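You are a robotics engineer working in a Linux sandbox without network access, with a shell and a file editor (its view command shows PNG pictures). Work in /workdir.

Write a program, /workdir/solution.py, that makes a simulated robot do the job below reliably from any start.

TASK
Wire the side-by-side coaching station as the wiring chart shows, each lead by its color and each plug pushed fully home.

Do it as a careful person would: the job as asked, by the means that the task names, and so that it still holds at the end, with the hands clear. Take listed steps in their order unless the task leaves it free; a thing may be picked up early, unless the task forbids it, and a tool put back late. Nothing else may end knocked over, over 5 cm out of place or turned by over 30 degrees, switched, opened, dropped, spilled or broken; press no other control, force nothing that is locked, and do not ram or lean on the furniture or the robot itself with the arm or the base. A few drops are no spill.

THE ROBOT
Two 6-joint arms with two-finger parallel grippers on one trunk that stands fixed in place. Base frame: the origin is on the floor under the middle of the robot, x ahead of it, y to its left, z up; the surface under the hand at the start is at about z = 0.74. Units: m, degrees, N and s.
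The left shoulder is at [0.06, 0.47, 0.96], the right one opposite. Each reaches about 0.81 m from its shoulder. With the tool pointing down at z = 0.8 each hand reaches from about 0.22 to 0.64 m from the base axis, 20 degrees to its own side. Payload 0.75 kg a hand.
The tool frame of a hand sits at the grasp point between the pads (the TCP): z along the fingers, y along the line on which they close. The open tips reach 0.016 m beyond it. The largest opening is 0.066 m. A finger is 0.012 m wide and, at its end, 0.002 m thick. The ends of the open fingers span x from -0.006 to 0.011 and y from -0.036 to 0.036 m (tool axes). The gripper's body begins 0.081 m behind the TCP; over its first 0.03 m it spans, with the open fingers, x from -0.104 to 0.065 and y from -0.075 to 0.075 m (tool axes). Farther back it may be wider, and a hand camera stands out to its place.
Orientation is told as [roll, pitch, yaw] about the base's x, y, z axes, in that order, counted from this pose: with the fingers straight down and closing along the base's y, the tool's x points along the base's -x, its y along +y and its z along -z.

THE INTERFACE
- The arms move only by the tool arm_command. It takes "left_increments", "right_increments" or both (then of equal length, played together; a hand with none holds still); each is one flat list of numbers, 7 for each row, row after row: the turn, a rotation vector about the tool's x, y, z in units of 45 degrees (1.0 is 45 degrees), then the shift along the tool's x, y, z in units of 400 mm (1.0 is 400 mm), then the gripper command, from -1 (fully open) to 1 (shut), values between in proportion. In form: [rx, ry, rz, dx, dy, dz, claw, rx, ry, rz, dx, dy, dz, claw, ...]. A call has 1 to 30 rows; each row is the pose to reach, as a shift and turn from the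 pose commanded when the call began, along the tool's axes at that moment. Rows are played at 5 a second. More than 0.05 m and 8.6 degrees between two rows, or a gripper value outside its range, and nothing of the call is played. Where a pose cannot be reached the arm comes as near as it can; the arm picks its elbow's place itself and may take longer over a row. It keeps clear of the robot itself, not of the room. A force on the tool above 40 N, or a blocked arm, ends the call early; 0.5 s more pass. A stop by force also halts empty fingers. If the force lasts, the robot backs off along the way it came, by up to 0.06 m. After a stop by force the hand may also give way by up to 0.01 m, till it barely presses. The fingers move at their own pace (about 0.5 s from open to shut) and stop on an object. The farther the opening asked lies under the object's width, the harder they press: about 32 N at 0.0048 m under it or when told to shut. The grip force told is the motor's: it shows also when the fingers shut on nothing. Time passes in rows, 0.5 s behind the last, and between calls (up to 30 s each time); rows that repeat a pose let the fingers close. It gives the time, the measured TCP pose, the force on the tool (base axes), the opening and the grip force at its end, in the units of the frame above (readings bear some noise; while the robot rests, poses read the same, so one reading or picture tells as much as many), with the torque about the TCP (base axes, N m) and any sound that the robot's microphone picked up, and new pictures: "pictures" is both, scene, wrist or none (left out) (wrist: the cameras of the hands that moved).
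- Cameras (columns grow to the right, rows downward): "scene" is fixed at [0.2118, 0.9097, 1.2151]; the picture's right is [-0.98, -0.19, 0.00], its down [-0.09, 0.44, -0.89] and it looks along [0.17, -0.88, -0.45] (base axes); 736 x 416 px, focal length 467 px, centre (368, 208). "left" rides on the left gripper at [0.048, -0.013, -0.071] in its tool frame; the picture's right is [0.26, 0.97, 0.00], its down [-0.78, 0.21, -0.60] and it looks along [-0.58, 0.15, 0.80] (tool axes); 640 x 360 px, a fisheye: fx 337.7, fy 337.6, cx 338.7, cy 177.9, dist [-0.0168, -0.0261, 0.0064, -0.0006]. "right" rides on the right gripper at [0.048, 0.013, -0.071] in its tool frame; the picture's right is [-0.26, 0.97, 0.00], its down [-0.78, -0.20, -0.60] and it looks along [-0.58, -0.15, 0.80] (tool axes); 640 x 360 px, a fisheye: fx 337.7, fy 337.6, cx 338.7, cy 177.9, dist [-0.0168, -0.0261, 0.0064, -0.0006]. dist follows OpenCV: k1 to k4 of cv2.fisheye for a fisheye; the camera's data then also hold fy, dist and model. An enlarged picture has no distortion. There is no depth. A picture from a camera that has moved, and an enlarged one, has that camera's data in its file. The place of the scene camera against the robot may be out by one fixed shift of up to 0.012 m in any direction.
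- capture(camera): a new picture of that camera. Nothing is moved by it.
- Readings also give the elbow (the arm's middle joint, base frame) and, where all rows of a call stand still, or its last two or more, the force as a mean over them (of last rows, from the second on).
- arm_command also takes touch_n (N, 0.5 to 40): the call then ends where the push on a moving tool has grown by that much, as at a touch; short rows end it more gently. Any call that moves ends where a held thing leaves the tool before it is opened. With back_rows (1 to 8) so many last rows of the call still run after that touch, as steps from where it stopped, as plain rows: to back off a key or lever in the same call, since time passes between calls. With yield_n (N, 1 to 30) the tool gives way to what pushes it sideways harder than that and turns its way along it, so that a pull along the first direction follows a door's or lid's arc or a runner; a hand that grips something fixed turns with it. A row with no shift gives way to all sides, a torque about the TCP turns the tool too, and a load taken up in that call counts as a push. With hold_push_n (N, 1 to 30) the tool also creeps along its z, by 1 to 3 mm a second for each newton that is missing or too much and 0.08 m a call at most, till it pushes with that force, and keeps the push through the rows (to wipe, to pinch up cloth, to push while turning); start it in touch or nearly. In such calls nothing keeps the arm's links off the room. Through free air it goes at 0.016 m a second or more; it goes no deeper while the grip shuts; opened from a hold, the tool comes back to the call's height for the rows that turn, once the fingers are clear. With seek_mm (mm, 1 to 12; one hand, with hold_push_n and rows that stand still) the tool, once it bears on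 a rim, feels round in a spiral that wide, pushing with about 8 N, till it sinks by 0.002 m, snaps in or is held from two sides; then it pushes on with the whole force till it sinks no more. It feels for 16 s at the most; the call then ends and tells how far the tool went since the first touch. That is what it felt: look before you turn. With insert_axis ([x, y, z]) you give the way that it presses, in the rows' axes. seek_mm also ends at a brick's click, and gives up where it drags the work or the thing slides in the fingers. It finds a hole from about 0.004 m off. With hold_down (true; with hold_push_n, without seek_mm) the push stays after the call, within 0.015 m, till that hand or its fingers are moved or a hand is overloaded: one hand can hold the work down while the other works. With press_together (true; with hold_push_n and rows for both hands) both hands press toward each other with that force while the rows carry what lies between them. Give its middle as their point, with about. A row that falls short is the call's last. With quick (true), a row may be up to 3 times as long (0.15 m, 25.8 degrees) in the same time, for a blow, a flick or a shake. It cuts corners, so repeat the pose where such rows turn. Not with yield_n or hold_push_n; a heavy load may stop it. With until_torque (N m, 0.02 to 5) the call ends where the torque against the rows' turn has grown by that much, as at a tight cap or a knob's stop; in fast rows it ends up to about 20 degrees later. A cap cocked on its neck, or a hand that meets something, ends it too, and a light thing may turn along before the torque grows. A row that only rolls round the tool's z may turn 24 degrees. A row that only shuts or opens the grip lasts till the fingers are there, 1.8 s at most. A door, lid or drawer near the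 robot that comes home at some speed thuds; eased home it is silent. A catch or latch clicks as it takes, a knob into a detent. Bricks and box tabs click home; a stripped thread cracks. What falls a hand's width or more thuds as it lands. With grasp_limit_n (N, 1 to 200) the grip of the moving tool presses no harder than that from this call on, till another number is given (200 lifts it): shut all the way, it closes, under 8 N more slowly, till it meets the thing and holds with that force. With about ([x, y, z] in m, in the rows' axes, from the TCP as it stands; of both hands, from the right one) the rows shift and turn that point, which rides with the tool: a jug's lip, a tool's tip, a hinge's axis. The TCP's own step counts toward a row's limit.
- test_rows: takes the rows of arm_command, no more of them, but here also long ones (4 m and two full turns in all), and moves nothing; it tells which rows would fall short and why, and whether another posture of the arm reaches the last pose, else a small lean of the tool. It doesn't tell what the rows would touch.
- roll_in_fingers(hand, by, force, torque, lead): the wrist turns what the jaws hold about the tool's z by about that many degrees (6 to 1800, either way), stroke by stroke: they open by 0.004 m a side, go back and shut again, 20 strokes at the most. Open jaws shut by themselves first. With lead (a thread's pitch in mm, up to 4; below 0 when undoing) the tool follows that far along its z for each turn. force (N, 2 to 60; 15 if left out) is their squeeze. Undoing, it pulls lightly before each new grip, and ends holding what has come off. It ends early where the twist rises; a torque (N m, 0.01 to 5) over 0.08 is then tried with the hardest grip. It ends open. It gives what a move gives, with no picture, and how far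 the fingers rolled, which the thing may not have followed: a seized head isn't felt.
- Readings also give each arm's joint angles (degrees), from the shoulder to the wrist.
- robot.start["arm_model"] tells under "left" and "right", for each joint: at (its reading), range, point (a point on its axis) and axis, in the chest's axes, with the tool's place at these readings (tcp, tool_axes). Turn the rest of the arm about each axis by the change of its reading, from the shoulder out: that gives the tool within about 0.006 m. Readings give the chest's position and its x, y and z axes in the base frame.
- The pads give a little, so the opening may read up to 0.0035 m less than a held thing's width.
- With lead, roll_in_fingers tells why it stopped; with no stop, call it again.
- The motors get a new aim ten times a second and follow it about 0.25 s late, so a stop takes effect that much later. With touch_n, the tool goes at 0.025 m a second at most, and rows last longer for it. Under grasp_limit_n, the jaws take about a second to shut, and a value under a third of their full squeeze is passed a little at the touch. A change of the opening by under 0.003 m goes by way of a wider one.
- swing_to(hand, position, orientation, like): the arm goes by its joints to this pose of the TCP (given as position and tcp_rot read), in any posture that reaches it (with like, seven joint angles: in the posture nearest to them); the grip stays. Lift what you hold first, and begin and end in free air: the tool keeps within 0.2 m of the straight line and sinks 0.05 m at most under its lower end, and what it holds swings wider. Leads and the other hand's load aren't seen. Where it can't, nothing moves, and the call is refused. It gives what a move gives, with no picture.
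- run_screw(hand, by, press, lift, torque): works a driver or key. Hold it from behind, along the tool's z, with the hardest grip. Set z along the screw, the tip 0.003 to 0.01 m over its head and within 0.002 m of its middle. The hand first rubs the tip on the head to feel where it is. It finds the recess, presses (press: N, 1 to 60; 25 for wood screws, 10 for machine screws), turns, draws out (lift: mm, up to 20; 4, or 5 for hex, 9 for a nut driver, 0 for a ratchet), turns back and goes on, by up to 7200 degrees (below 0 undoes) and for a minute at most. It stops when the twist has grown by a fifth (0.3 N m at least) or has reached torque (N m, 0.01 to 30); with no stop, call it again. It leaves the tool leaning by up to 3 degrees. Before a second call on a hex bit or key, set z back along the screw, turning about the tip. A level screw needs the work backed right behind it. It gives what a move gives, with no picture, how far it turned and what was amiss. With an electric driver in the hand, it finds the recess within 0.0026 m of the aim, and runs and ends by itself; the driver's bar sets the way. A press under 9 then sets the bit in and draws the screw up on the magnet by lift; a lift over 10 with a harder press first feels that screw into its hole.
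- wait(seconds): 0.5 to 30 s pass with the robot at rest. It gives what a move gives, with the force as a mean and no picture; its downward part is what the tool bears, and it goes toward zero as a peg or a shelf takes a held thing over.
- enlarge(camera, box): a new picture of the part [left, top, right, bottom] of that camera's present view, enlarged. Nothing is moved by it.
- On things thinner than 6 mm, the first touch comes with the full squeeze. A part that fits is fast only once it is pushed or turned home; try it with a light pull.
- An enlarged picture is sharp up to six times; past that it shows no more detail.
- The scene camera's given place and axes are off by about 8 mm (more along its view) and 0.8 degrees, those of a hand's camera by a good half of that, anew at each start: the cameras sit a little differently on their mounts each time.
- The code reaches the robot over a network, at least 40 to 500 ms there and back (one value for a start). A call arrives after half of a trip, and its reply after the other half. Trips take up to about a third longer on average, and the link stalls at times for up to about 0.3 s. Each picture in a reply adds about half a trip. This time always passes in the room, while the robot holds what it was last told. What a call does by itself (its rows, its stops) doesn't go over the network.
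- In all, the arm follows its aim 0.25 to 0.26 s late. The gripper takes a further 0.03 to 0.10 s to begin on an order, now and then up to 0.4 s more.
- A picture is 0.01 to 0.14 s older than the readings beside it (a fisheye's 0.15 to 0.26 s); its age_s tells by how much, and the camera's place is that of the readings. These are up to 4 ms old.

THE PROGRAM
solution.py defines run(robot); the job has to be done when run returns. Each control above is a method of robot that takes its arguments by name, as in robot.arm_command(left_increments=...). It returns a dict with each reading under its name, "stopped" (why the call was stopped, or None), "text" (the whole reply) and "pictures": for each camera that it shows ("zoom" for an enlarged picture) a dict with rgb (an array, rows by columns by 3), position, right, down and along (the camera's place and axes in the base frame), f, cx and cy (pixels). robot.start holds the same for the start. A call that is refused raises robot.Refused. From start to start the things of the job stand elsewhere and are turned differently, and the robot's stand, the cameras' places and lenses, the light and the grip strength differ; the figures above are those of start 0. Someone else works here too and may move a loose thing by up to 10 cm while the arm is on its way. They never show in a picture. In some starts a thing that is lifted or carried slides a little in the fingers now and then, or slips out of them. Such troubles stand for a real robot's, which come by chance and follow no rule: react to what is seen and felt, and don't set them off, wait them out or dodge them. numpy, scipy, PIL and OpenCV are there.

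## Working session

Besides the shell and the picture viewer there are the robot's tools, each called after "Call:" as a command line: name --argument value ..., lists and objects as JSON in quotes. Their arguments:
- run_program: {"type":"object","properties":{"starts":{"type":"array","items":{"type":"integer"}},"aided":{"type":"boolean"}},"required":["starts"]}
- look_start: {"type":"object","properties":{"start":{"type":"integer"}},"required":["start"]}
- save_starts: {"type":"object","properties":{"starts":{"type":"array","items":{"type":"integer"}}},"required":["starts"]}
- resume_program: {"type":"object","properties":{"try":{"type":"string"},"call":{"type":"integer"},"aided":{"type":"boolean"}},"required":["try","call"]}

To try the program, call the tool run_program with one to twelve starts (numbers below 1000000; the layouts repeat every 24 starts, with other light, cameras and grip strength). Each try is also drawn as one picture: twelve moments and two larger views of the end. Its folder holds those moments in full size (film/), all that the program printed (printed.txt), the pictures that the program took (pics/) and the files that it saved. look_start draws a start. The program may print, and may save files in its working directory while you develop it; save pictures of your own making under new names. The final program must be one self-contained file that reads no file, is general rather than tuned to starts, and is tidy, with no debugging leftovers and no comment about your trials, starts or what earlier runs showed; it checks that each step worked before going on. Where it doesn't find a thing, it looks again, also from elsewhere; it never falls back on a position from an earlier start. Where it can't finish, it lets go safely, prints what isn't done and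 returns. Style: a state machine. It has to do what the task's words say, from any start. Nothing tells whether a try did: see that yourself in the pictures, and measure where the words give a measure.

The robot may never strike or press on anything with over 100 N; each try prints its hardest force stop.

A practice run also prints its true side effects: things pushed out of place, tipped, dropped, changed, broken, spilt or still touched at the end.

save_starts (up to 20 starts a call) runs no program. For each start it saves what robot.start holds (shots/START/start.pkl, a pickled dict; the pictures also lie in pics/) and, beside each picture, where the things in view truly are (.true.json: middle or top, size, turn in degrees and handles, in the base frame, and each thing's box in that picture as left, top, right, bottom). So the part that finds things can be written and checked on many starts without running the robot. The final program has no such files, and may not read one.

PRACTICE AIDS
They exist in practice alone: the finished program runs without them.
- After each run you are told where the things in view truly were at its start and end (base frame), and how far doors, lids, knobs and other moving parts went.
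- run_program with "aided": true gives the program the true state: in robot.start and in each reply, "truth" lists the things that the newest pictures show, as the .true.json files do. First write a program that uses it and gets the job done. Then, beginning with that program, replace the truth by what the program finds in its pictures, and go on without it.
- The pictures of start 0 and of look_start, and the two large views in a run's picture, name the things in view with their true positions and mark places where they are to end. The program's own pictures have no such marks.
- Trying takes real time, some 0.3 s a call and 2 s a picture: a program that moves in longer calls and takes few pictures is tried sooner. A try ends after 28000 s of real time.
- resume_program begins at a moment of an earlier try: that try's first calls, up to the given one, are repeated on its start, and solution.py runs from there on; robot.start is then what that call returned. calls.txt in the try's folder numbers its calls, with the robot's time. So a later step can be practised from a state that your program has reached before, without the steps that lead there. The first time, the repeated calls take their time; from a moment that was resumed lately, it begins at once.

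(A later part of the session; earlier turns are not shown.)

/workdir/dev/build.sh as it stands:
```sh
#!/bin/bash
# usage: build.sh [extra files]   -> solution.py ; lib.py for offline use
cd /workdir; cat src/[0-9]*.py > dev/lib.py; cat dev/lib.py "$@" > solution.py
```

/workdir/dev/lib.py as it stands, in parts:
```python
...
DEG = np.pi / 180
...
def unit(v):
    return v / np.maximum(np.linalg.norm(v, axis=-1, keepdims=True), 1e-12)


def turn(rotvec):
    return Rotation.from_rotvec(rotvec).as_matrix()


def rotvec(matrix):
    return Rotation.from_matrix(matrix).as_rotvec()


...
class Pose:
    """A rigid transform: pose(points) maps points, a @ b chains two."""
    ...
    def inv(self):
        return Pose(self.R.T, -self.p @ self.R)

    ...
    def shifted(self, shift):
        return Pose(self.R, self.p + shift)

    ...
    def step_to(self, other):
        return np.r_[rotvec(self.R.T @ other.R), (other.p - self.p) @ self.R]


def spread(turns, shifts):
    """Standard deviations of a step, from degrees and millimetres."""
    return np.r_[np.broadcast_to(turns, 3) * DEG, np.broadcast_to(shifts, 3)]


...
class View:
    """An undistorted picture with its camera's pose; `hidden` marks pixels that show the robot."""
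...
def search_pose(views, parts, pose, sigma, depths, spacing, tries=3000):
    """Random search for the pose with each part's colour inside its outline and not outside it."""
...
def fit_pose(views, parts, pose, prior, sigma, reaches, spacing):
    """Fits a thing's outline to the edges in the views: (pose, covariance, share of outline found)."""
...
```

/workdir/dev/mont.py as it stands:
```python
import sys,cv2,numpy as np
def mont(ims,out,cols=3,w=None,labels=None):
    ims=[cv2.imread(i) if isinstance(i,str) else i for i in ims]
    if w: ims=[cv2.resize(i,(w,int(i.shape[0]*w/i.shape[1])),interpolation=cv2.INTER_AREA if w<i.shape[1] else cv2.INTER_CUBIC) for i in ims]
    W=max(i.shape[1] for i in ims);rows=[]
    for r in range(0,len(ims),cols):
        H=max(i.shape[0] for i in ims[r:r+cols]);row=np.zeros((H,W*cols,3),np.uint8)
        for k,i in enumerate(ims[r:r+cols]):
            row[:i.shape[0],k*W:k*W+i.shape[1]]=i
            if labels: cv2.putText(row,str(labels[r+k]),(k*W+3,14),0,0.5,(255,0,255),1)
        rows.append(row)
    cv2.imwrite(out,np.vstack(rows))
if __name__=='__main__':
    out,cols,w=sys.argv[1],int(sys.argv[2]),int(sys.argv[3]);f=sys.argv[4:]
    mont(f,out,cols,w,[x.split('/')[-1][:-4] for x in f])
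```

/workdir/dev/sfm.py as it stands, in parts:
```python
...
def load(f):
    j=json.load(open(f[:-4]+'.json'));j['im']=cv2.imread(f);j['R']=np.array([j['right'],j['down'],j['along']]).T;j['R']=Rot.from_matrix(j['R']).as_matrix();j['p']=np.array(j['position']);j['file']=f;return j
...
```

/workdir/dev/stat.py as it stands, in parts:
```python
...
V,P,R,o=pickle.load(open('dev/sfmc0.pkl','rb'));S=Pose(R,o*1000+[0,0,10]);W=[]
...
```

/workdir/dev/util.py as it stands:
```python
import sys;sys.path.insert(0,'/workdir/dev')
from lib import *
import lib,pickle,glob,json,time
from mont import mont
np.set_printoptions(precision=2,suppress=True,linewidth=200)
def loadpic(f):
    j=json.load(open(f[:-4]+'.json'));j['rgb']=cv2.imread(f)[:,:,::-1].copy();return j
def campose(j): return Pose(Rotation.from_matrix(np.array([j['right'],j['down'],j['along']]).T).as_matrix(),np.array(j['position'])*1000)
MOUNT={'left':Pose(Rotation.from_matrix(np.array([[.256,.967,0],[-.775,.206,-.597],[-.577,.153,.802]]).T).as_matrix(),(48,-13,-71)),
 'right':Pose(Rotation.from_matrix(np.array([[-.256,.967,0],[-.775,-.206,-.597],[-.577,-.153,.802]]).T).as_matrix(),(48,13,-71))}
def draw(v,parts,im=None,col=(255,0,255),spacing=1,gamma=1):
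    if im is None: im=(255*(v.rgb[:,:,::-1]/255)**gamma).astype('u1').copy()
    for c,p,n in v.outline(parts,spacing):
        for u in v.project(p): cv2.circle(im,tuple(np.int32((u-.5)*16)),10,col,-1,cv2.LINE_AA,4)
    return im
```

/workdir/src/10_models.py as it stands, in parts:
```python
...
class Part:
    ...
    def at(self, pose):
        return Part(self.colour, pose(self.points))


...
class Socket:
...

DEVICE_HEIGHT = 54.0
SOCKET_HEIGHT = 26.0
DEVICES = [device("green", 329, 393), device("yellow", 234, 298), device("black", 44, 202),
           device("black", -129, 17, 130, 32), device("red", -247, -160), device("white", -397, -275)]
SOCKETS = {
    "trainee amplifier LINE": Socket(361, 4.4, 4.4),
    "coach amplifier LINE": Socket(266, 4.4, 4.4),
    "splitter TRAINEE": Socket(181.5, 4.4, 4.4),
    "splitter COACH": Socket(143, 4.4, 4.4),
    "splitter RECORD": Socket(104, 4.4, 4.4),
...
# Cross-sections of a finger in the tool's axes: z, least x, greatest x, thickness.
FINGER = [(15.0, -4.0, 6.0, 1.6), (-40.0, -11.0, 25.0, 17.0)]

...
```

View /workdir/v/a.png

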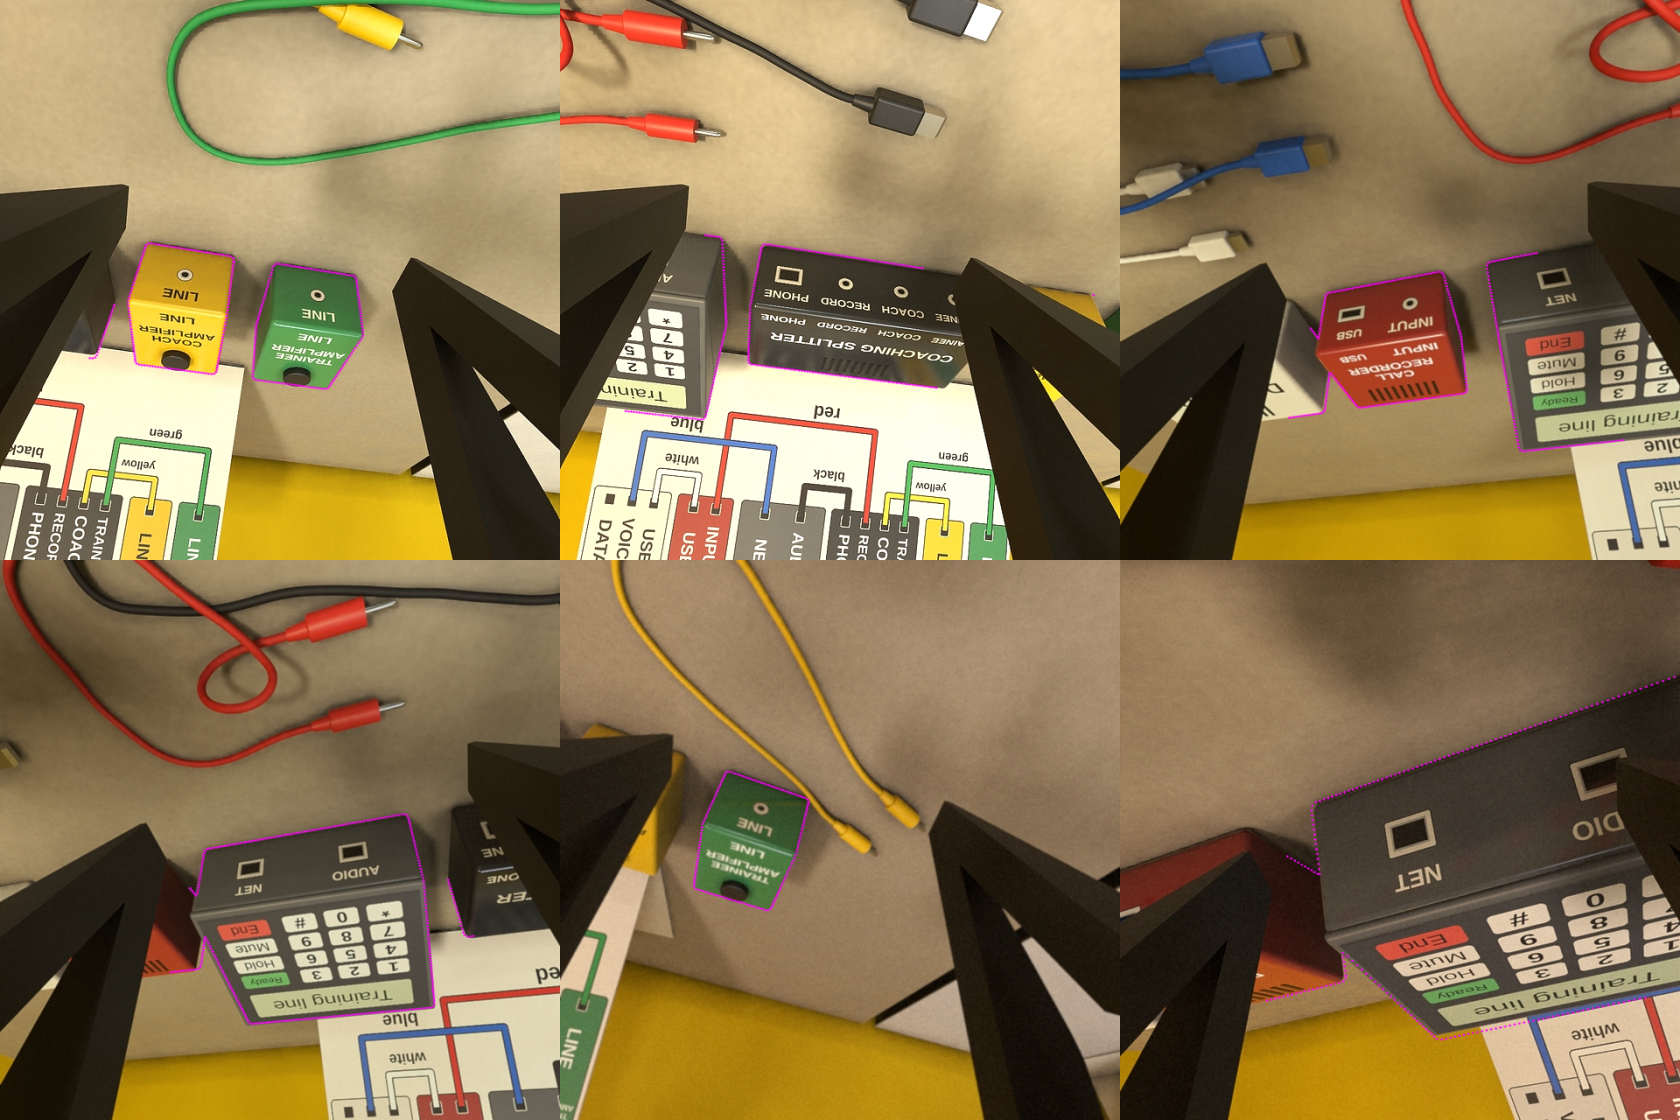

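```bash
cd /workdir; python3 - <<'EOF'
import re
s=open('src/10_models.py').read()
for a,b in zip((361,266,181.5,143,104,65,-19.5,-89,-184,-223.5,-297,-337,-377),(359.5,266.0,183.0,144.0,105.0,66.0,-21.5,-89.5,-181.5,-223.5,-298.0,-338.0,-378.0)): s=s.replace(f"Socket({a},",f"Socket({b},")
s=s.replace("DEVICE_HEIGHT = 54.0","DEVICE_HEIGHT = 56.0").replace("329, 393","327.5, 391.5").replace("44, 202","45, 204").replace("-129, 17, 130, 32","-128, 17, 116, 33").replace("-247, -160","-247, -158").replace("-397, -275","-400.5, -275.5")
s=s.replace("[(15.0, -4.0, 6.0, 1.6), (-40.0, -11.0, 25.0, 17.0)]","[(16.0, -1.0, 9.0, 1.6), (-40.0, -12.0, 22.0, 23.0)]")
open('src/10_models.py','w').write(s)
EOF
cat > dev/scene.py <<'EOF'
from util import *
ims=[];out={}
for s in range(24):
    c=pickle.load(open(f'shots/{s}/start.pkl','rb'))['pictures']['scene'];v=View(c,campose(c));t=time.time()
    S=search_pose([v],DEVICES,Pose(p=(520,20,740)),spread((.3,.3,7),(60,60,3)),(6,20),20,6000)
    S=search_pose([v],DEVICES,S,spread((.5,.5,2),(12,20,5)),(4,10),12,1000)
    S,cov,q=fit_pose([v],DEVICES,S,S,spread(2,10),(8,5,3),5)
    out[s]=S;d=[]
    for k in list(SOCKETS.values()):
        w=S(k.centre+[-14-215*np.sin(40*DEG),0,0]);d.append(min(np.hypot(w[0]-60,w[1]-470),np.hypot(w[0]-60,w[1]+470)))
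    print(s,S.p.round(),(rotvec(S.R)/DEG).round(1),'q %.2f t %.1f'%(q,time.time()-t),np.array(d).round()[3:9])
    ims.append(draw(v,[p.at(S) for p in DEVICES],spacing=4))
mont(ims,'v/a.png',4,460,range(24));pickle.dump(out,open('dev/stations.pkl','wb'))
EOF
dev/build.sh; python3 dev/scene.py
```

```text
0 [470.  -7. 745.] [ 0.2  1.8 -0.4] q 0.77 t 0.5 [421. 453. 485. 512. 455. 382.]
1 [578. -20. 746.] [0.2 1.8 0.3] q 0.75 t 0.5 [504. 531. 560. 564. 514. 455.]
2 [533. -16. 756.] [0.7 1.3 0.3] q 0.75 t 0.4 [470. 499. 530. 538. 485. 421.]
3 [530.  72. 747.] [-0.3  2.9 -0.3] q 0.73 t 0.3 [408. 434. 461. 527. 554. 482.]
4 [568.  77. 744.] [-0.2  2.2 -0.3] q 0.74 t 0.3 [435. 458. 483. 546. 581. 511.]
5 [489.  76. 755.] [ 0.1  0.9 -0.3] q 0.74 t 0.3 [373. 400. 429. 498. 535. 458.]
6 [582.  71. 762.] [ 1.2 -1.   0.7] q 0.60 t 0.3 [448. 472. 498. 561. 582. 516.]
7 [533. 101. 762.] [0.4 0.1 0.1] q 0.74 t 0.4 [392. 415. 441. 506. 560. 504.]
8 [ 475. -113.  749.] [-0.5  1.4 -0.9] q 0.68 t 0.4 [511. 535. 501. 429. 377. 316.]
9 [522.  52. 752.] [0.1 0.4 0.9] q 0.73 t 0.4 [413. 441. 470. 540. 531. 460.]
10 [586.  42. 752.] [0.5 1.  0.6] q 0.74 t 0.5 [470. 495. 521. 586. 564. 500.]
11 [479. -58. 758.] [0.4 1.4 1. ] q 0.78 t 0.5 [468. 502. 535. 471. 418. 354.]
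12 [527.  -0. 744.] [-0.3  2.1 -0.1] q 0.76 t 0.4 [454. 483. 513. 549. 495. 428.]
13 [ 470. -112.  754.] [-0.8  2.3 -0.7] q 0.73 t 0.4 [508. 533. 499. 426. 374. 313.]
14 [523. -23. 746.] [ 0.7 -1.2  1.4] q 0.76 t 0.4 [468. 498. 530. 524. 472. 410.]
15 [523. -22. 745.] [0.1 2.6 0.7] q 0.72 t 0.5 [467. 498. 529. 527. 474. 411.]
16 [470. -54. 748.] [-0.4  2.1 -0.3] q 0.76 t 0.3 [459. 492. 525. 473. 417. 349.]
17 [588.  21. 747.] [0.6 1.  0.7] q 0.76 t 0.4 [485. 511. 538. 600. 550. 488.]
18 [523.  -7. 748.] [-0.   0.6  0.8] q 0.76 t 0.4 [456. 485. 516. 539. 486. 420.]
19 [572.  33. 765.] [0.6 1.8 1. ] q 0.72 t 0.3 [465. 491. 519. 586. 548. 484.]
20 [536.   6. 756.] [-0.8  0.9 -0.3] q 0.80 t 0.5 [456. 484. 513. 559. 505. 438.]
21 [412.  30. 741.] [0.2 2.9 0.8] q 0.72 t 0.5 [359. 392. 427. 506. 455. 376.]
22 [530. -31. 762.] [ 0.3 -1.   0.2] q 0.75 t 0.3 [478. 508. 539. 524. 472. 409.]
23 [ 543. -131.  754.] [0.2 0.6 0.2] q 0.78 t 0.3 [565. 553. 522. 458. 414. 367.]
```

```bash
cd /workdir
cat > src/50_kin.py <<'EOF'
# ---------------------------------------------------------------- the arms

TOOL_DOWN = np.diag([-1.0, 1.0, -1.0])


def tool_axes(heading, lean, roll=0.0):
    """The hand from above, its camera behind, the fingertips leaning ahead along `heading`."""
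    return turn(heading * Z) @ turn(roll * X) @ turn(-lean * Y) @ TOOL_DOWN


def camera_pose(picture):
    axes = np.array([picture["right"], picture["down"], picture["along"]]).T
    return Pose(turn(rotvec(axes)), 1000 * np.array(picture["position"]))


class Linkage:
    """The six moving joints of an arm, in the base frame."""

    def __init__(self, model, chest):
        self.used = np.flatnonzero(np.linalg.norm(model["axis"], axis=1) > 0.5)
        self.axes = unit(np.array(model["axis"])[self.used]) @ chest.R.T
        self.points = chest(1000 * np.array(model["point"])[self.used])
        self.rest = np.radians(model["at"])[self.used]
        self.limits = np.radians(model["range"])[self.used]
        self.tool = chest @ Pose(turn(rotvec(np.array(model["tool_axes"]).T)), 1000 * np.array(model["tcp"]))

    def forward(self, q):
        """The tool's pose, the joints' points, and the tool's turn and shift per turn of each joint."""
        link, axes, points = Pose(), [], []
        for axis, point, R in zip(self.axes, self.points, turn(self.axes * (q - self.rest)[:, None])):
            axes.append(link.R @ axis)
            points.append(link(point))
            link = link @ Pose(R, point - R @ point)
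        tool, points = link @ self.tool, np.array(points)
        return tool, points, np.c_[axes, np.cross(axes, tool.p - points)].T

    def inverse(self, pose, q):
        """The joint angles near q that give the pose, and by how many mm they miss it."""
        lever = np.array([200, 200, 200, 1, 1, 1])
        for _ in range(25):
            tool, _, jacobian = self.forward(q)
            miss = lever * np.r_[rotvec(pose.R @ tool.R.T), pose.p - tool.p]
            if np.linalg.norm(miss) < 0.005:
                break
            slopes = lever[:, None] * jacobian
            step = np.linalg.solve(slopes.T @ slopes + 25 * np.eye(6), slopes.T @ miss)
            q = q + step / max(1, abs(step).max() / 0.5)
        return q, np.linalg.norm(miss)


EOF
cat > dev/exp1.py <<'EOF'
import pickle
class A0:
    def __init__(s,robot,n):
        s.r=robot;s.n=n;s.last=robot.start;s.aim=s.meas();s.g=66
        s.L=Linkage(robot.start['arm_model'][n],Pose(p=(0,0,960)));s.mount=s.aim.inv@camera_pose(robot.start['pictures'][n]);s.log=[]
    def meas(s): return Pose(Rotation.from_euler('xyz',s.last[s.n+'_tcp_rot'],degrees=True).as_matrix()@TOOL_DOWN,1000*np.array(s.last[s.n+'_position']))
    def q(s): return np.radians(s.last[s.n+'_joint angles'])[s.L.used]
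    def go(s,T=None,g=None,step=45,hold=0,tag='',**kw):
        T=T or s.aim;s.g=s.g if g is None else g;d=s.aim.step_to(T);n=int(max(1,np.ceil(np.linalg.norm(d[3:])/step),np.ceil(np.linalg.norm(d[:3])/8/DEG)));rows=[]
        for i in list(range(1,n+1))+[n]*hold: rows+=[*(d[:3]/45/DEG*i/n),*(d[3:]/400*i/n),1-s.g/33]
        s.last=s.r.arm_command(**{s.n+'_increments':[float(x) for x in rows]},**kw);s.aim=T
        if s.last['stopped']: s.aim=s.meas();print(s.n,tag,s.last['stopped'][:100])
        s.log.append((tag,T.R,T.p,s.meas().R,s.meas().p,s.q(),s.last[s.n+'_force'],s.last['t'],s.last['text']))
def run(robot):
    c=robot.start['pictures']['scene'];v=View(c,camera_pose(c))
    S=search_pose([v],DEVICES,Pose(p=(520,20,740)),spread((.3,.3,7),(60,60,3)),(6,20),20,6000)
    S=search_pose([v],DEVICES,S,spread((.5,.5,2),(12,20,5)),(4,10),12,1000);o=np.r_[S.p[:2],740]
    arms=[A0(robot,'left'),A0(robot,'right')];pics=[];rng=np.random.default_rng(0)
    def shot(a,tag,box=(150,0,530,340)):
        p=robot.enlarge(camera=a.n,box=list(box))['pictures']['zoom'];pics.append((a.n,tag,a.q(),a.last[a.n+'_finger_gap'],p))
    park=lambda s:Pose(tool_axes(0,0),(330,s*400,980))
    for a,s in zip(arms,(1,-1)): a.go(park(s))
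    for a,s in zip(arms,(1,-1)):
        a.go(Pose(tool_axes(-s*90*DEG,-15*DEG),(o[0]-130,s*350,860)),hold=1)
        for g in (66,40,14,0): a.go(g=g,hold=3);shot(a,'finger',(120,20,560,300))
        a.go(a.aim.shifted(60*Z),g=66)
        for yt,az,el,D in [(380,0,50,300),(250,0,40,300),(120,-10,45,300),(0,-30,45,300),(-100,-60,20,320),(-100,-45,50,330),(-300,-65,20,400),(-300,-50,42,480),(0,-60,22,320),(100,-60,45,300),(330,40,50,280),(250,60,55,250),(150,-15,35,400),(50,-15,35,440)]:
            tgt=np.array([o[0],s*yt,766.]);d=turn(s*az*DEG*Z)@turn(el*DEG*Y)@X
            R=tool_axes(s*(az-10)*DEG,(53-el)*DEG);a.go(Pose(R,tgt-D*d-R@a.mount.p),hold=1,tag='big');shot(a,'cal')
        for base,lean in (((o[0]-70,s*120,800),35),((o[0]-70,s*330,800),12)):
            T=Pose(tool_axes(0,lean*DEG),base);a.go(T.shifted(100*Z));a.go(T,tag='big');q0=a.L.inverse(T,a.q())[0]
            for k in (1.5,2,1.6,1.2,.8,.4,0,-.2,-.4,-.6,-.6,-.2,.2,.6,1,1.2,1.4):
                a.go(a.L.forward(q0+k*DEG*np.array([1,-1,1,1,1,1]))[0],tag='small')
        a.go(a.aim.shifted(100*Z));a.go(park(s))
    L,R=arms
    L.go(Pose(tool_axes(0,0),(o[0]-130,100,800)),g=14)
    for az,el in ((90,15),(50,30)):
        d=turn(az*DEG*Z)@turn(el*DEG*Y)@X;Rr=tool_axes((az+10)*DEG,(53-el)*DEG);R.go(Pose(Rr,L.aim.p+50*Z-330*d-Rr@R.mount.p),hold=1);shot(R,'hand',(200,40,480,320))
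    for p in pics:p[4]['rgb']=cv2.imencode('.png',p[4]['rgb'])[1]
    pickle.dump((o,pics,[a.log for a in arms],[(a.mount.R,a.mount.p) for a in arms]),open('data.pkl','wb'))
EOF
dev/build.sh dev/exp1.py
```

```text
(no output)
```

Call:
run_program --starts '[0,17,21,8,9,6]'

```text
start 0: the program ran to its end; ended at 202 s after 163 calls; force stops 0; side effects: none; picture: runs/006_start0/film.png
truly, at the start (base frame, m): green lead middle [0.347, 0.335, 0.745]; green plug middle [0.285, 0.452, 0.746], turned 20.0 degrees; green plug middle [0.33, 0.469, 0.746], turned 20.0 degrees; black lead middle [0.317, -0.029, 0.743]; black plug middle [0.319, 0.103, 0.746], turned -6.0 degrees; black plug middle [0.367, 0.098, 0.746], turned -6.0 degrees; white lead middle [0.388, -0.444, 0.742]; white plug middle [0.37, -0.313, 0.745], turned -3.0 degrees; white plug middle [0.418, -0.315, 0.745], turned -3.0 degrees; yellow lead middle [0.276, 0.208, 0.743]; yellow plug middle [0.273, 0.343, 0.746], turned -9.0 degrees; yellow plug middle [0.32, 0.335, 0.746], turned -9.0 degrees; red lead middle [0.353, -0.101, 0.749]; red plug middle [0.35, -0.021, 0.746], turned 2.0 degrees; red plug middle [0.398, -0.019, 0.746], turned 2.0 degrees; blue lead middle [0.338, -0.366, 0.746]
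truly, at the end (base frame, m): green lead middle [0.347, 0.335, 0.745]; green plug middle [0.285, 0.452, 0.746], turned 20.0 degrees; green plug middle [0.33, 0.469, 0.746], turned 20.0 degrees; black lead middle [0.317, -0.029, 0.743]; black plug middle [0.319, 0.103, 0.746], turned -6.0 degrees; black plug middle [0.367, 0.098, 0.746], turned -6.0 degrees; white lead middle [0.388, -0.444, 0.742]; white plug middle [0.37, -0.313, 0.745], turned -3.0 degrees; white plug middle [0.418, -0.315, 0.745], turned -3.0 degrees; yellow lead middle [0.276, 0.208, 0.743]; yellow plug middle [0.273, 0.343, 0.746], turned -9.0 degrees; yellow plug middle [0.32, 0.335, 0.746], turned -9.0 degrees; red lead middle [0.353, -0.101, 0.749]; red plug middle [0.35, -0.021, 0.746], turned 2.0 degrees; red plug middle [0.398, -0.019, 0.746], turned 2.0 degrees; blue lead middle [0.338, -0.366, 0.746]

start 17: the program ran to its end; ended at 186 s after 163 calls; force stops 1, the hardest at 40 N; side effects: none; picture: runs/006_start17/film.png
truly, at the start (base frame, m): green lead middle [0.438, 0.203, 0.743]; green plug middle [0.346, 0.302, 0.746], turned 33.0 degrees; green plug middle [0.386, 0.328, 0.746], turned 33.0 degrees; black lead middle [0.36, -0.059, 0.758]; black plug middle [0.371, 0.008, 0.746], turned 7.0 degrees; black plug middle [0.419, 0.013, 0.746], turned 7.0 degrees; white lead middle [0.324, -0.256, 0.742]; white plug middle [0.336, -0.124, 0.745], turned -16.0 degrees; white plug middle [0.382, -0.137, 0.745], turned -16.0 degrees; yellow lead middle [0.511, 0.383, 0.743]; yellow plug middle [0.559, 0.504, 0.746], turned -24.0 degrees; yellow plug middle [0.602, 0.484, 0.746], turned -24.0 degrees; red lead middle [0.449, -0.061, 0.743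]; red plug middle [0.484, 0.071, 0.746], turned -30.0 degrees; red plug middle [0.526, 0.047, 0.746], turned -30.0 degrees; blue lead middle [0.459, -0.348, 0.743]
truly, at the end (base frame, m): green lead middle [0.438, 0.203, 0.743]; green plug middle [0.346, 0.302, 0.746], turned 33.0 degrees; green plug middle [0.386, 0.328, 0.746], turned 33.0 degrees; black lead middle [0.36, -0.059, 0.758]; black plug middle [0.371, 0.008, 0.746], turned 7.0 degrees; black plug middle [0.419, 0.013, 0.746], turned 7.0 degrees; white lead middle [0.324, -0.256, 0.742]; white plug middle [0.336, -0.124, 0.745], turned -16.0 degrees; white plug middle [0.382, -0.137, 0.745], turned -16.0 degrees; yellow lead middle [0.51, 0.383, 0.743]; yellow plug middle [0.559, 0.504, 0.746], turned -24.0 degrees; yellow plug middle [0.602, 0.484, 0.746], turned -24.0 degrees; red lead middle [0.449, -0.061, 0.743]; red plug middle [0.484, 0.071, 0.746], turned -30.0 degrees; red plug middle [0.526, 0.047, 0.746], turned -30.0 degrees; blue lead middle [0.456, -0.352, 0.743]
right big stopped in row 3 (right hand): the force on the tool passed its limit at 40 N (the readings are from

start 21: the program ran to its end; ended at 186 s after 163 calls; force stops 0; side effects: none; picture: runs/006_start21/film.png
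truly, at the start (base frame, m): green lead middle [0.257, 0.301, 0.743]; green plug middle [0.184, 0.415, 0.746], turned 22.0 degrees; green plug middle [0.228, 0.433, 0.746], turned 22.0 degrees; black lead middle [0.32, -0.031, 0.743]; black plug middle [0.223, 0.062, 0.746], turned 36.0 degrees; black plug middle [0.262, 0.09, 0.746], turned 36.0 degrees; white lead middle [0.251, -0.332, 0.742]; white plug middle [0.206, -0.207, 0.745], turned 9.0 degrees; white plug middle [0.253, -0.199, 0.745], turned 10.0 degrees; yellow lead middle [0.397, 0.363, 0.743]; yellow plug middle [0.362, 0.492, 0.746], turned 8.0 degrees; yellow plug middle [0.409, 0.499, 0.746], turned 8.0 degrees; red lead middle [0.384, -0.05, 0.744]; red plug middle [0.337, 0.073, 0.746], turned 15.0 degrees; red plug middle [0.383, 0.086, 0.746], turned 15.0 degrees; blue lead middle [0.32, -0.304, 0.743]
truly, at the end (base frame, m): green lead middle [0.257, 0.301, 0.743]; green plug middle [0.184, 0.415, 0.746], turned 22.0 degrees; green plug middle [0.228, 0.433, 0.746], turned 22.0 degrees; black lead middle [0.32, -0.031, 0.743]; black plug middle [0.223, 0.062, 0.746], turned 36.0 degrees; black plug middle [0.262, 0.09, 0.746], turned 36.0 degrees; white lead middle [0.251, -0.332, 0.742]; white plug middle [0.206, -0.207, 0.745], turned 9.0 degrees; white plug middle [0.253, -0.199, 0.745], turned 10.0 degrees; yellow lead middle [0.397, 0.363, 0.743]; yellow plug middle [0.362, 0.492, 0.746], turned 8.0 degrees; yellow plug middle [0.409, 0.499, 0.746], turned 8.0 degrees; red lead middle [0.384, -0.05, 0.744]; red plug middle [0.337, 0.073, 0.746], turned 15.0 degrees; red plug middle [0.383, 0.086, 0.746], turned 15.0 degrees; blue lead middle [0.32, -0.304, 0.743]

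start 8: the program ran to its end; ended at 231 s after 163 calls; force stops 0; side effects: none; picture: runs/006_start8/film.png
truly, at the start (base frame, m): green lead middle [0.26, 0.237, 0.743]; green plug middle [0.296, 0.367, 0.746], turned -25.0 degrees; green plug middle [0.339, 0.346, 0.746], turned -25.0 degrees; black lead middle [0.273, -0.243, 0.743]; black plug middle [0.254, -0.109, 0.746], turned -2.0 degrees; black plug middle [0.302, -0.111, 0.746], turned -2.0 degrees; white lead middle [0.244, -0.495, 0.742]; white plug middle [0.255, -0.362, 0.745], turned -15.0 degrees; white plug middle [0.301, -0.375, 0.745], turned -15.0 degrees; yellow lead middle [0.448, 0.206, 0.743]; yellow plug middle [0.423, 0.337, 0.746], turned 4.0 degrees; yellow plug middle [0.471, 0.341, 0.746], turned 4.0 degrees; red lead middle [0.339, -0.146, 0.743]; red plug middle [0.344, -0.008, 0.746], turned -20.0 degrees; red plug middle [0.389, -0.025, 0.746], turned -20.0 degrees; blue lead middle [0.339, -0.404, 0.743]
truly, at the end (base frame, m): green lead middle [0.26, 0.237, 0.743]; green plug middle [0.296, 0.367, 0.746], turned -25.0 degrees; green plug middle [0.339, 0.346, 0.746], turned -25.0 degrees; black lead middle [0.273, -0.243, 0.743]; black plug middle [0.254, -0.109, 0.746], turned -2.0 degrees; black plug middle [0.302, -0.111, 0.746], turned -2.0 degrees; white lead middle [0.244, -0.495, 0.742]; white plug middle [0.255, -0.362, 0.745], turned -15.0 degrees; white plug middle [0.301, -0.375, 0.745], turned -15.0 degrees; yellow lead middle [0.448, 0.206, 0.743]; yellow plug middle [0.423, 0.337, 0.746], turned 4.0 degrees; yellow plug middle [0.471, 0.341, 0.746], turned 4.0 degrees; red lead middle [0.339, -0.146, 0.743]; red plug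 middle [0.344, -0.008, 0.746], turned -20.0 degrees; red plug middle [0.389, -0.025, 0.746], turned -20.0 degrees; blue lead middle [0.339, -0.404, 0.743]

start 9: the program ran to its end; ended at 185 s after 163 calls; force stops 0; side effects: none; picture: runs/006_start9/film.png
truly, at the start (base frame, m): green lead middle [0.361, 0.229, 0.745]; green plug middle [0.294, 0.334, 0.746], turned 14.0 degrees; green plug middle [0.338, 0.371, 0.746], turned 14.0 degrees; black lead middle [0.33, -0.128, 0.743]; black plug middle [0.31, 0.003, 0.746], turned 3.0 degrees; black plug middle [0.358, 0.005, 0.746], turned 3.0 degrees; white lead middle [0.364, -0.359, 0.742]; white plug middle [0.367, -0.227, 0.745], turned -12.0 degrees; white plug middle [0.414, -0.236, 0.745], turned -12.0 degrees; yellow lead middle [0.381, 0.269, 0.743]; yellow plug middle [0.389, 0.404, 0.746], turned -12.0 degrees; yellow plug middle [0.435, 0.391, 0.746], turned -9.0 degrees; red lead middle [0.415, 0.003, 0.743]; red plug middle [0.44, 0.136, 0.746], turned -21.0 degrees; red plug middle [0.485, 0.119, 0.746], turned -21.0 degrees; blue lead middle [0.483, -0.26, 0.743]
truly, at the end (base frame, m): green lead middle [0.361, 0.229, 0.745]; green plug middle [0.294, 0.334, 0.746], turned 14.0 degrees; green plug middle [0.338, 0.371, 0.746], turned 14.0 degrees; black lead middle [0.33, -0.128, 0.743]; black plug middle [0.31, 0.003, 0.746], turned 3.0 degrees; black plug middle [0.358, 0.005, 0.746], turned 3.0 degrees; white lead middle [0.364, -0.359, 0.742]; white plug middle [0.367, -0.227, 0.745], turned -12.0 degrees; white plug middle [0.414, -0.236, 0.745], turned -12.0 degrees; yellow lead middle [0.381, 0.269, 0.743]; yellow plug middle [0.389, 0.404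, 0.746], turned -12.0 degrees; yellow plug middle [0.435, 0.391, 0.746], turned -9.0 degrees; red lead middle [0.415, 0.011, 0.743]; red plug middle [0.44, 0.136, 0.746], turned -21.0 degrees; red plug middle [0.481, 0.135, 0.746], turned -25.0 degrees; blue lead middle [0.477, -0.261, 0.743]

start 6: the program ran to its end; ended at 169 s after 163 calls; force stops 2, the hardest at 40 N; side effects: none; picture: runs/006_start6/film.png
truly, at the start (base frame, m): green lead middle [0.442, 0.395, 0.743]; green plug middle [0.43, 0.502, 0.746], turned 32.0 degrees; green plug middle [0.471, 0.527, 0.746], turned 32.0 degrees; black lead middle [0.374, -0.109, 0.743]; black plug middle [0.37, -0.01, 0.746], turned 24.0 degrees; black plug middle [0.414, 0.009, 0.746], turned 24.0 degrees; white lead middle [0.352, -0.339, 0.742]; white plug middle [0.342, -0.207, 0.745], turned -6.0 degrees; white plug middle [0.389, -0.212, 0.745], turned -6.0 degrees; yellow lead middle [0.53, 0.249, 0.743]; yellow plug middle [0.458, 0.36, 0.746], turned 28.0 degrees; yellow plug middle [0.5, 0.383, 0.746], turned 28.0 degrees; red lead middle [0.524, -0.051, 0.743]; red plug middle [0.502, 0.082, 0.746], turned -1.0 degrees; red plug middle [0.55, 0.082, 0.746], turned -1.0 degrees; blue lead middle [0.511, -0.276, 0.743]
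truly, at the end (base frame, m): green lead middle [0.442, 0.395, 0.743]; green plug middle [0.43, 0.502, 0.746], turned 32.0 degrees; green plug middle [0.471, 0.527, 0.746], turned 32.0 degrees; black lead middle [0.374, -0.109, 0.743]; black plug middle [0.37, -0.01, 0.746], turned 24.0 degrees; black plug middle [0.414, 0.009, 0.746], turned 24.0 degrees; white lead middle [0.352, -0.339, 0.742]; white plug middle [0.342, -0.207, 0.745], turned -6.0 degrees; white plug middle [0.389, -0.212, 0.745], turned -6.0 degrees; yellow lead middle [0.532, 0.256, 0.743]; yellow plug middle [0.461, 0.372, 0.746], turned 32.0 degrees; yellow plug middle [0.5, 0.383, 0.746], turned 29.0 degrees; red lead middle [0.528, -0.101, 0.743]; red plug middle [0.501, 0.031, 0.746], turned 1.0 degrees; red plug middle [0.55, 0.032, 0.746], turned 0.0 degrees; blue lead middle [0.51, -0.276, 0.743]
left big stopped in row 3 (left hand): the force on the tool passed its limit at 40 N (the readings are from 
right big stopped in row 3 (right hand): the force on the tool passed its limit at 40 N (the readings are from
```

```bash
cd /workdir; ls -l --time-style=full-iso runs/006*/data.pkl; df -h . | tail -1
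```

```text
-rw-r--r-- 1 agent agent 21591545 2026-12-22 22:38:22.797337657 +0000 runs/006_start0/data.pkl
-rw-r--r-- 1 agent agent 24517391 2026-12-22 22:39:04.129335801 +0000 runs/006_start17/data.pkl
-rw-r--r-- 1 agent agent 21060817 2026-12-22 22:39:12.209335438 +0000 runs/006_start21/data.pkl
-rw-r--r-- 1 agent agent 20864638 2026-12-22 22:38:17.061337914 +0000 runs/006_start6/data.pkl
-rw-r--r-- 1 agent agent 21348082 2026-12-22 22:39:06.017335716 +0000 runs/006_start8/data.pkl
-rw-r--r-- 1 agent agent 21449931 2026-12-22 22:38:46.917336574 +0000 runs/006_start9/data.pkl
/dev/vda        252G  2.1G   80G   3% /
```

```bash
cd /workdir; cat > dev/an1.py <<'EOF'
from util import *
def load6(s):
    o,pics,logs,m=pickle.load(open(f'runs/006_start{s}/data.pkl','rb'))
    for p in pics:p[4]['rgb']=cv2.imdecode(p[4]['rgb'],1)
    st=pickle.load(open(f'shots/{s}/start.pkl','rb'))
    return o,pics,logs,{n:Pose(*x) for n,x in zip(('left','right'),m)},{n:Linkage(st['arm_model'][n],Pose(p=(0,0,960))) for n in ('left','right')}
if __name__=='__main__':
  for s in (0,17,6):
    o,pics,logs,m,L=load6(s)
    for n,log in zip(L,logs):
        k=0
        for i,(tag,R,p,Rm,pm,q,F,t,text) in enumerate(log):
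            qa=L[n].inverse(Pose(R,p),q)[0];qm=L[n].inverse(Pose(Rm,pm),q)[0]
            extra=[l for l in text.split('\n') if not l.startswith(('left','right','chest','t:'))]
            if extra and n=='left': print(s,n,i,p,pm-p,extra)
            if s==0 and n=='left' and tag=='small' or (s==17 and n=='right' and tag=='small' and k<17): print((qa/DEG).round(1),((qa-qm)/DEG),(pm-p).round(1));k+=1
  o,pics,logs,m,L=load6(0)
  mont([(255*(p[4]['rgb'][:,:,::-1]/255)**.6).astype('u1') for p in pics if p[1]!='cal' and (p[0]=='left' or p[1]=='hand')],'v/a.png',3,520)
EOF
python3 dev/an1.py
```

```text
[ 58.6  30.9 105.7 -53.5  37.5 102.2] [ 0.22 -0.44 -0.09  1.12  0.52 -0.56] [ 2.1  0.6 -2.9]
[ 59.1  30.4 106.2 -53.   38.  102.7] [ 0.06 -0.92  0.12  0.89 -0.16 -0.41] [ 1.1  2.  -5.8]
[ 58.7  30.8 105.8 -53.4  37.6 102.3] [-0.06 -0.51 -0.32  0.44 -0.32 -0.65] [-1.3  3.6 -5. ]
[ 58.3  31.2 105.4 -53.8  37.2 101.9] [-0.13 -0.07 -0.64  0.27 -0.31 -0.4 ] [-2.6  4.  -3. ]
[ 57.9  31.6 105.  -54.2  36.8 101.5] [-0.21  0.24 -0.61  0.25 -0.27 -0.33] [-2.5  2.5 -0.4]
[ 57.5  32.  104.6 -54.6  36.4 101.1] [ 0.01  0.69 -0.36 -0.25 -0.13  0.28] [-0.5  1.   3.8]
[ 57.1  32.4 104.2 -55.   36.  100.7] [-0.11  0.78 -0.24 -0.49 -0.51  0.4 ] [-1.   0.8  5. ]
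[ 56.9  32.6 104.  -55.2  35.8 100.5] [-0.03  0.73 -0.22 -0.55 -0.33  0.3 ] [-0.6  0.7  4.6]
[ 56.7  32.8 103.8 -55.4  35.6 100.3] [-0.03  0.81 -0.34 -0.66 -0.34  0.25] [-1.1  1.2  4.6]
[ 56.5  33.  103.6 -55.6  35.4 100.1] [-0.19  0.7  -0.43  0.26 -0.4  -0.51] [-1.   0.9  4.3]
[ 56.5  33.  103.6 -55.6  35.4 100.1] [-0.14  0.7  -0.42  0.28 -0.29 -0.48] [-0.7  0.7  4.4]
[ 56.9  32.6 104.  -55.2  35.8 100.5] [ 0.21  0.28  0.    0.29 -0.01 -0.13] [2.2 0.5 2.7]
[ 57.3  32.2 104.4 -54.8  36.2 100.9] [ 0.26 -0.2   0.54  0.01  0.06  0.48] [ 3.2 -1.2  0.8]
[ 57.7  31.8 104.8 -54.4  36.6 101.3] [ 0.29 -0.54  0.54  0.46  0.16  0.21] [ 3.5 -0.8 -1.5]
[ 58.1  31.4 105.2 -54.   37.  101.7] [ 0.24 -0.93  0.61  0.41 -0.06  0.12] [ 3.   0.2 -4.4]
[ 58.3  31.2 105.4 -53.8  37.2 101.9] [ 0.23 -1.08  0.4   0.6   0.18 -0.02] [ 2.1  0.8 -6.4]
[ 58.5  31.  105.6 -53.6  37.4 102.1] [ 0.22 -1.23  0.5  -0.26 -0.32  0.51] [ 1.   2.5 -7.9]
[ 26.5  15.3 126.1  -9.2  29.6  35.5] [ 0.38 -0.09  0.3  -0.35  0.09  0.76] [2.6 0.6 0.5]
[ 27.   14.8 126.6  -8.7  30.1  36. ] [ 0.36 -0.57  0.32 -1.18 -0.03  1.06] [ 0.4 -0.  -2.5]
[ 26.6  15.2 126.2  -9.1  29.7  35.6] [-0.11 -0.17 -0.18 -0.78 -0.13  0.58] [-3.  -0.7 -1.9]
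[ 26.2  15.6 125.8  -9.5  29.3  35.2] [-0.18  0.31 -0.53 -0.82 -0.18  0.51] [-4.6 -0.4 -0.4]
[ 25.8  16.  125.4  -9.9  28.9  34.8] [-0.31  0.73 -0.42 -0.89 -0.55  0.04] [-4.2 -1.5  2.5]
[ 25.4  16.4 125.  -10.3  28.5  34.4] [-0.36  0.84 -0.26 -0.86 -0.78  0.03] [-3.6 -2.   3.7]
[ 25.   16.8 124.6 -10.7  28.1  34. ] [-0.37  1.02 -0.29 -0.59 -0.85 -0.07] [-3.3 -1.6  4.8]
[ 24.8  17.  124.4 -10.9  27.9  33.8] [ 0.09  0.93 -0.28 -1.39 -0.3   1.28] [-1.4 -1.   4.4]
[ 24.6  17.2 124.2 -11.1  27.7  33.6] [-0.11  0.82 -0.35 -1.32 -0.27  1.03] [-2.5 -1.8  3.5]
[ 24.4  17.4 124.  -11.3  27.5  33.4] [-0.18  0.87 -0.23 -1.31 -0.35  0.89] [-2.  -2.5  4.2]
[ 24.4  17.4 124.  -11.3  27.5  33.4] [-0.18  0.83 -0.13 -1.3  -0.42  0.78] [-1.6 -2.6  4.3]
[ 24.8  17.  124.4 -10.9  27.9  33.8] [ 0.07  0.38  0.24 -0.65  0.11  0.71] [ 2.5 -1.9  3.3]
[ 25.2  16.6 124.8 -10.5  28.3  34.2] [ 0.17 -0.05  0.49 -0.62  0.1   0.74] [ 3.3 -1.5  1.6]
[ 25.6  16.2 125.2 -10.1  28.7  34.6] [ 0.12 -0.42  0.65 -0.87 -0.26  0.95] [ 2.1 -1.6 -0.4]
[ 26.   15.8 125.6  -9.7  29.1  35. ] [ 0.01 -0.84  0.34 -0.63  0.15  0.63] [ 0.  -1.2 -4. ]
[ 26.2  15.6 125.8  -9.5  29.3  35.2] [ 0.15 -0.96  0.49 -0.91 -0.13  0.9 ] [ 0.  -0.6 -4.4]
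[ 26.4  15.4 126.   -9.3  29.5  35.4] [ 0.04 -0.95  0.56 -0.57 -0.19  0.57] [ 0.5 -0.9 -4. ]
17 left 61 [469.25 100.   800.  ] [  9.15   4.1  -34.3 ] ['stops so far: 1, the hardest at 40 N']
[ 46.1  42.6  82.1 -40.8  38.2  76.5] [ 2.24 -4.05 -2.62  9.44 13.02 -9.15] [ 13.4   3.2 -39.4]
[ 46.6  42.1  82.6 -40.3  38.7  77. ] [ 2.39 -4.2  -3.2  10.61 13.26 -9.82] [ 13.4  -0.2 -42.8]
[ 46.2  42.5  82.2 -40.7  38.3  76.6] [ 2.01 -3.69 -3.69  9.58 12.89 -9.17] [  8.3   0.8 -41.7]
[ 45.8  42.9  81.8 -41.1  37.9  76.2] [ 2.09 -3.3  -4.    9.7  12.75 -9.99] [  7.9  -0.8 -39.6]
[ 45.4  43.3  81.4 -41.5  37.5  75.8] [ 2.15 -2.86 -3.81  9.13 12.67 -9.43] [  9.1   0.4 -34.8]
[ 45.   43.7  81.  -41.9  37.1  75.4] [  2.06  -2.53  -3.53   9.58  12.83 -10.05] [ 10.6   3.6 -29.5]
[ 44.6  44.1  80.6 -42.3  36.7  75. ] [  2.1   -2.49  -3.46   9.49  12.53 -10.07] [ 10.6   2.7 -29.1]
[ 44.4  44.3  80.4 -42.5  36.5  74.8] [  1.92  -2.65  -3.26   9.76  12.26 -10.08] [ 10.1   3.7 -29.6]
[ 44.2  44.5  80.2 -42.7  36.3  74.6] [  2.09  -2.69  -3.27   9.76  12.37 -10.25] [ 10.8   2.5 -30. ]
[ 44.   44.7  80.  -42.9  36.1  74.4] [  1.99  -2.54  -3.45  11.39  12.69 -11.71] [ 11.3   3.9 -28.1]
[ 44.   44.7  80.  -42.9  36.1  74.4] [  2.01  -2.69  -3.35  11.49  12.63 -11.81] [ 11.6   3.6 -29. ]
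[ 44.4  44.3  80.4 -42.5  36.5  74.8] [  2.25  -3.03  -2.98  11.19  13.11 -11.15] [ 14.1   3.9 -30.2]
[ 44.8  43.9  80.8 -42.1  36.9  75.2] [ 2.28 -3.45 -2.58  9.93 12.77 -9.72] [ 14.2   3.5 -33.2]
[ 45.2  43.5  81.2 -41.7  37.3  75.6] [ 2.45 -3.9  -2.71  9.61 12.97 -9.22] [ 13.7   1.2 -38.6]
[ 45.6  43.1  81.6 -41.3  37.7  76. ] [ 2.67 -4.09 -2.81 10.37 13.38 -9.47] [ 15.6  -0.2 -40.1]
[ 45.8  42.9  81.8 -41.1  37.9  76.2] [ 2.75 -4.12 -2.81 10.24 13.35 -9.18] [ 16.1  -1.  -40.4]
[ 46.   42.7  82.  -40.9  38.1  76.4] [ 2.74 -3.98 -3.26 10.65 13.5  -9.62] [ 15.1  -2.  -41.1]
6 left 41 [520.53 330.   800.  ] [ 34.87 -12.4  -39.2 ] ['stops so far: 1, the hardest at 40 N', 'stopped in row 3 (left hand): the force on the tool passed its limit at 40 N (the readings are from after the stop); the commanded pose is now the measured one']
6 left 42 [505.09 318.99 804.2 ] [  0.01   0.51 -11.4 ] ['stops so far: 1, the hardest at 40 N']
6 left 43 [499.84 315.44 805.61] [ -1.34   2.26 -11.51] ['stops so far: 1, the hardest at 40 N']
6 left 44 [504.04 318.27 804.48] [-5.74  0.63 -9.98] ['stops so far: 1, the hardest at 40 N']
6 left 45 [508.21 321.15 803.36] [-5.91  1.25 -7.46] ['stops so far: 1, the hardest at 40 N']
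6 left 46 [512.35 324.06 802.24] [-5.55  0.44 -4.44] ['stops so far: 1, the hardest at 40 N']
6 left 47 [516.45 327.01 801.12] [-3.75  0.39 -0.52] ['stops so far: 1, the hardest at 40 N']
6 left 48 [520.53 330.   800.  ] [-3.23  0.4   2.8 ] ['stops so far: 1, the hardest at 40 N']
6 left 49 [522.55 331.51 799.44] [-1.65 -0.31  3.96] ['stops so far: 1, the hardest at 40 N']
6 left 50 [524.57 333.03 798.89] [-1.07 -0.53  5.21] ['stops so far: 1, the hardest at 40 N']
6 left 51 [526.57 334.55 798.33] [-0.97  1.05  5.17] ['stops so far: 1, the hardest at 40 N']
6 left 52 [526.57 334.55 798.33] [-0.77  1.05  5.27] ['stops so far: 1, the hardest at 40 N']
6 left 53 [522.55 331.51 799.44] [2.55 1.39 3.86] ['stops so far: 1, the hardest at 40 N']
6 left 54 [518.49 328.5  800.56] [2.71 0.9  1.04] ['stops so far: 1, the hardest at 40 N']
6 left 55 [514.41 325.53 801.68] [ 1.69  1.17 -1.58] ['stops so far: 1, the hardest at 40 N']
6 left 56 [510.28 322.6  802.8 ] [ 0.62  0.9  -5.  ] ['stops so far: 1, the hardest at 40 N']
6 left 57 [508.21 321.15 803.36] [-0.11  0.85 -7.36] ['stops so far: 1, the hardest at 40 N']
6 left 58 [506.13 319.7  803.92] [ 0.07  2.1  -7.92] ['stops so far: 1, the hardest at 40 N']
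6 left 59 [506.13 319.7  903.92] [ -3.63   1.5  -14.62] ['stops so far: 1, the hardest at 40 N']
6 left 60 [330. 400. 980.] [ 3.4 -1.3 -4.4] ['stops so far: 1, the hardest at 40 N']
6 left 61 [460.53 100.   800.  ] [-1.13  4.2   2.2 ] ['stops so far: 2, the hardest at 40 N']
```

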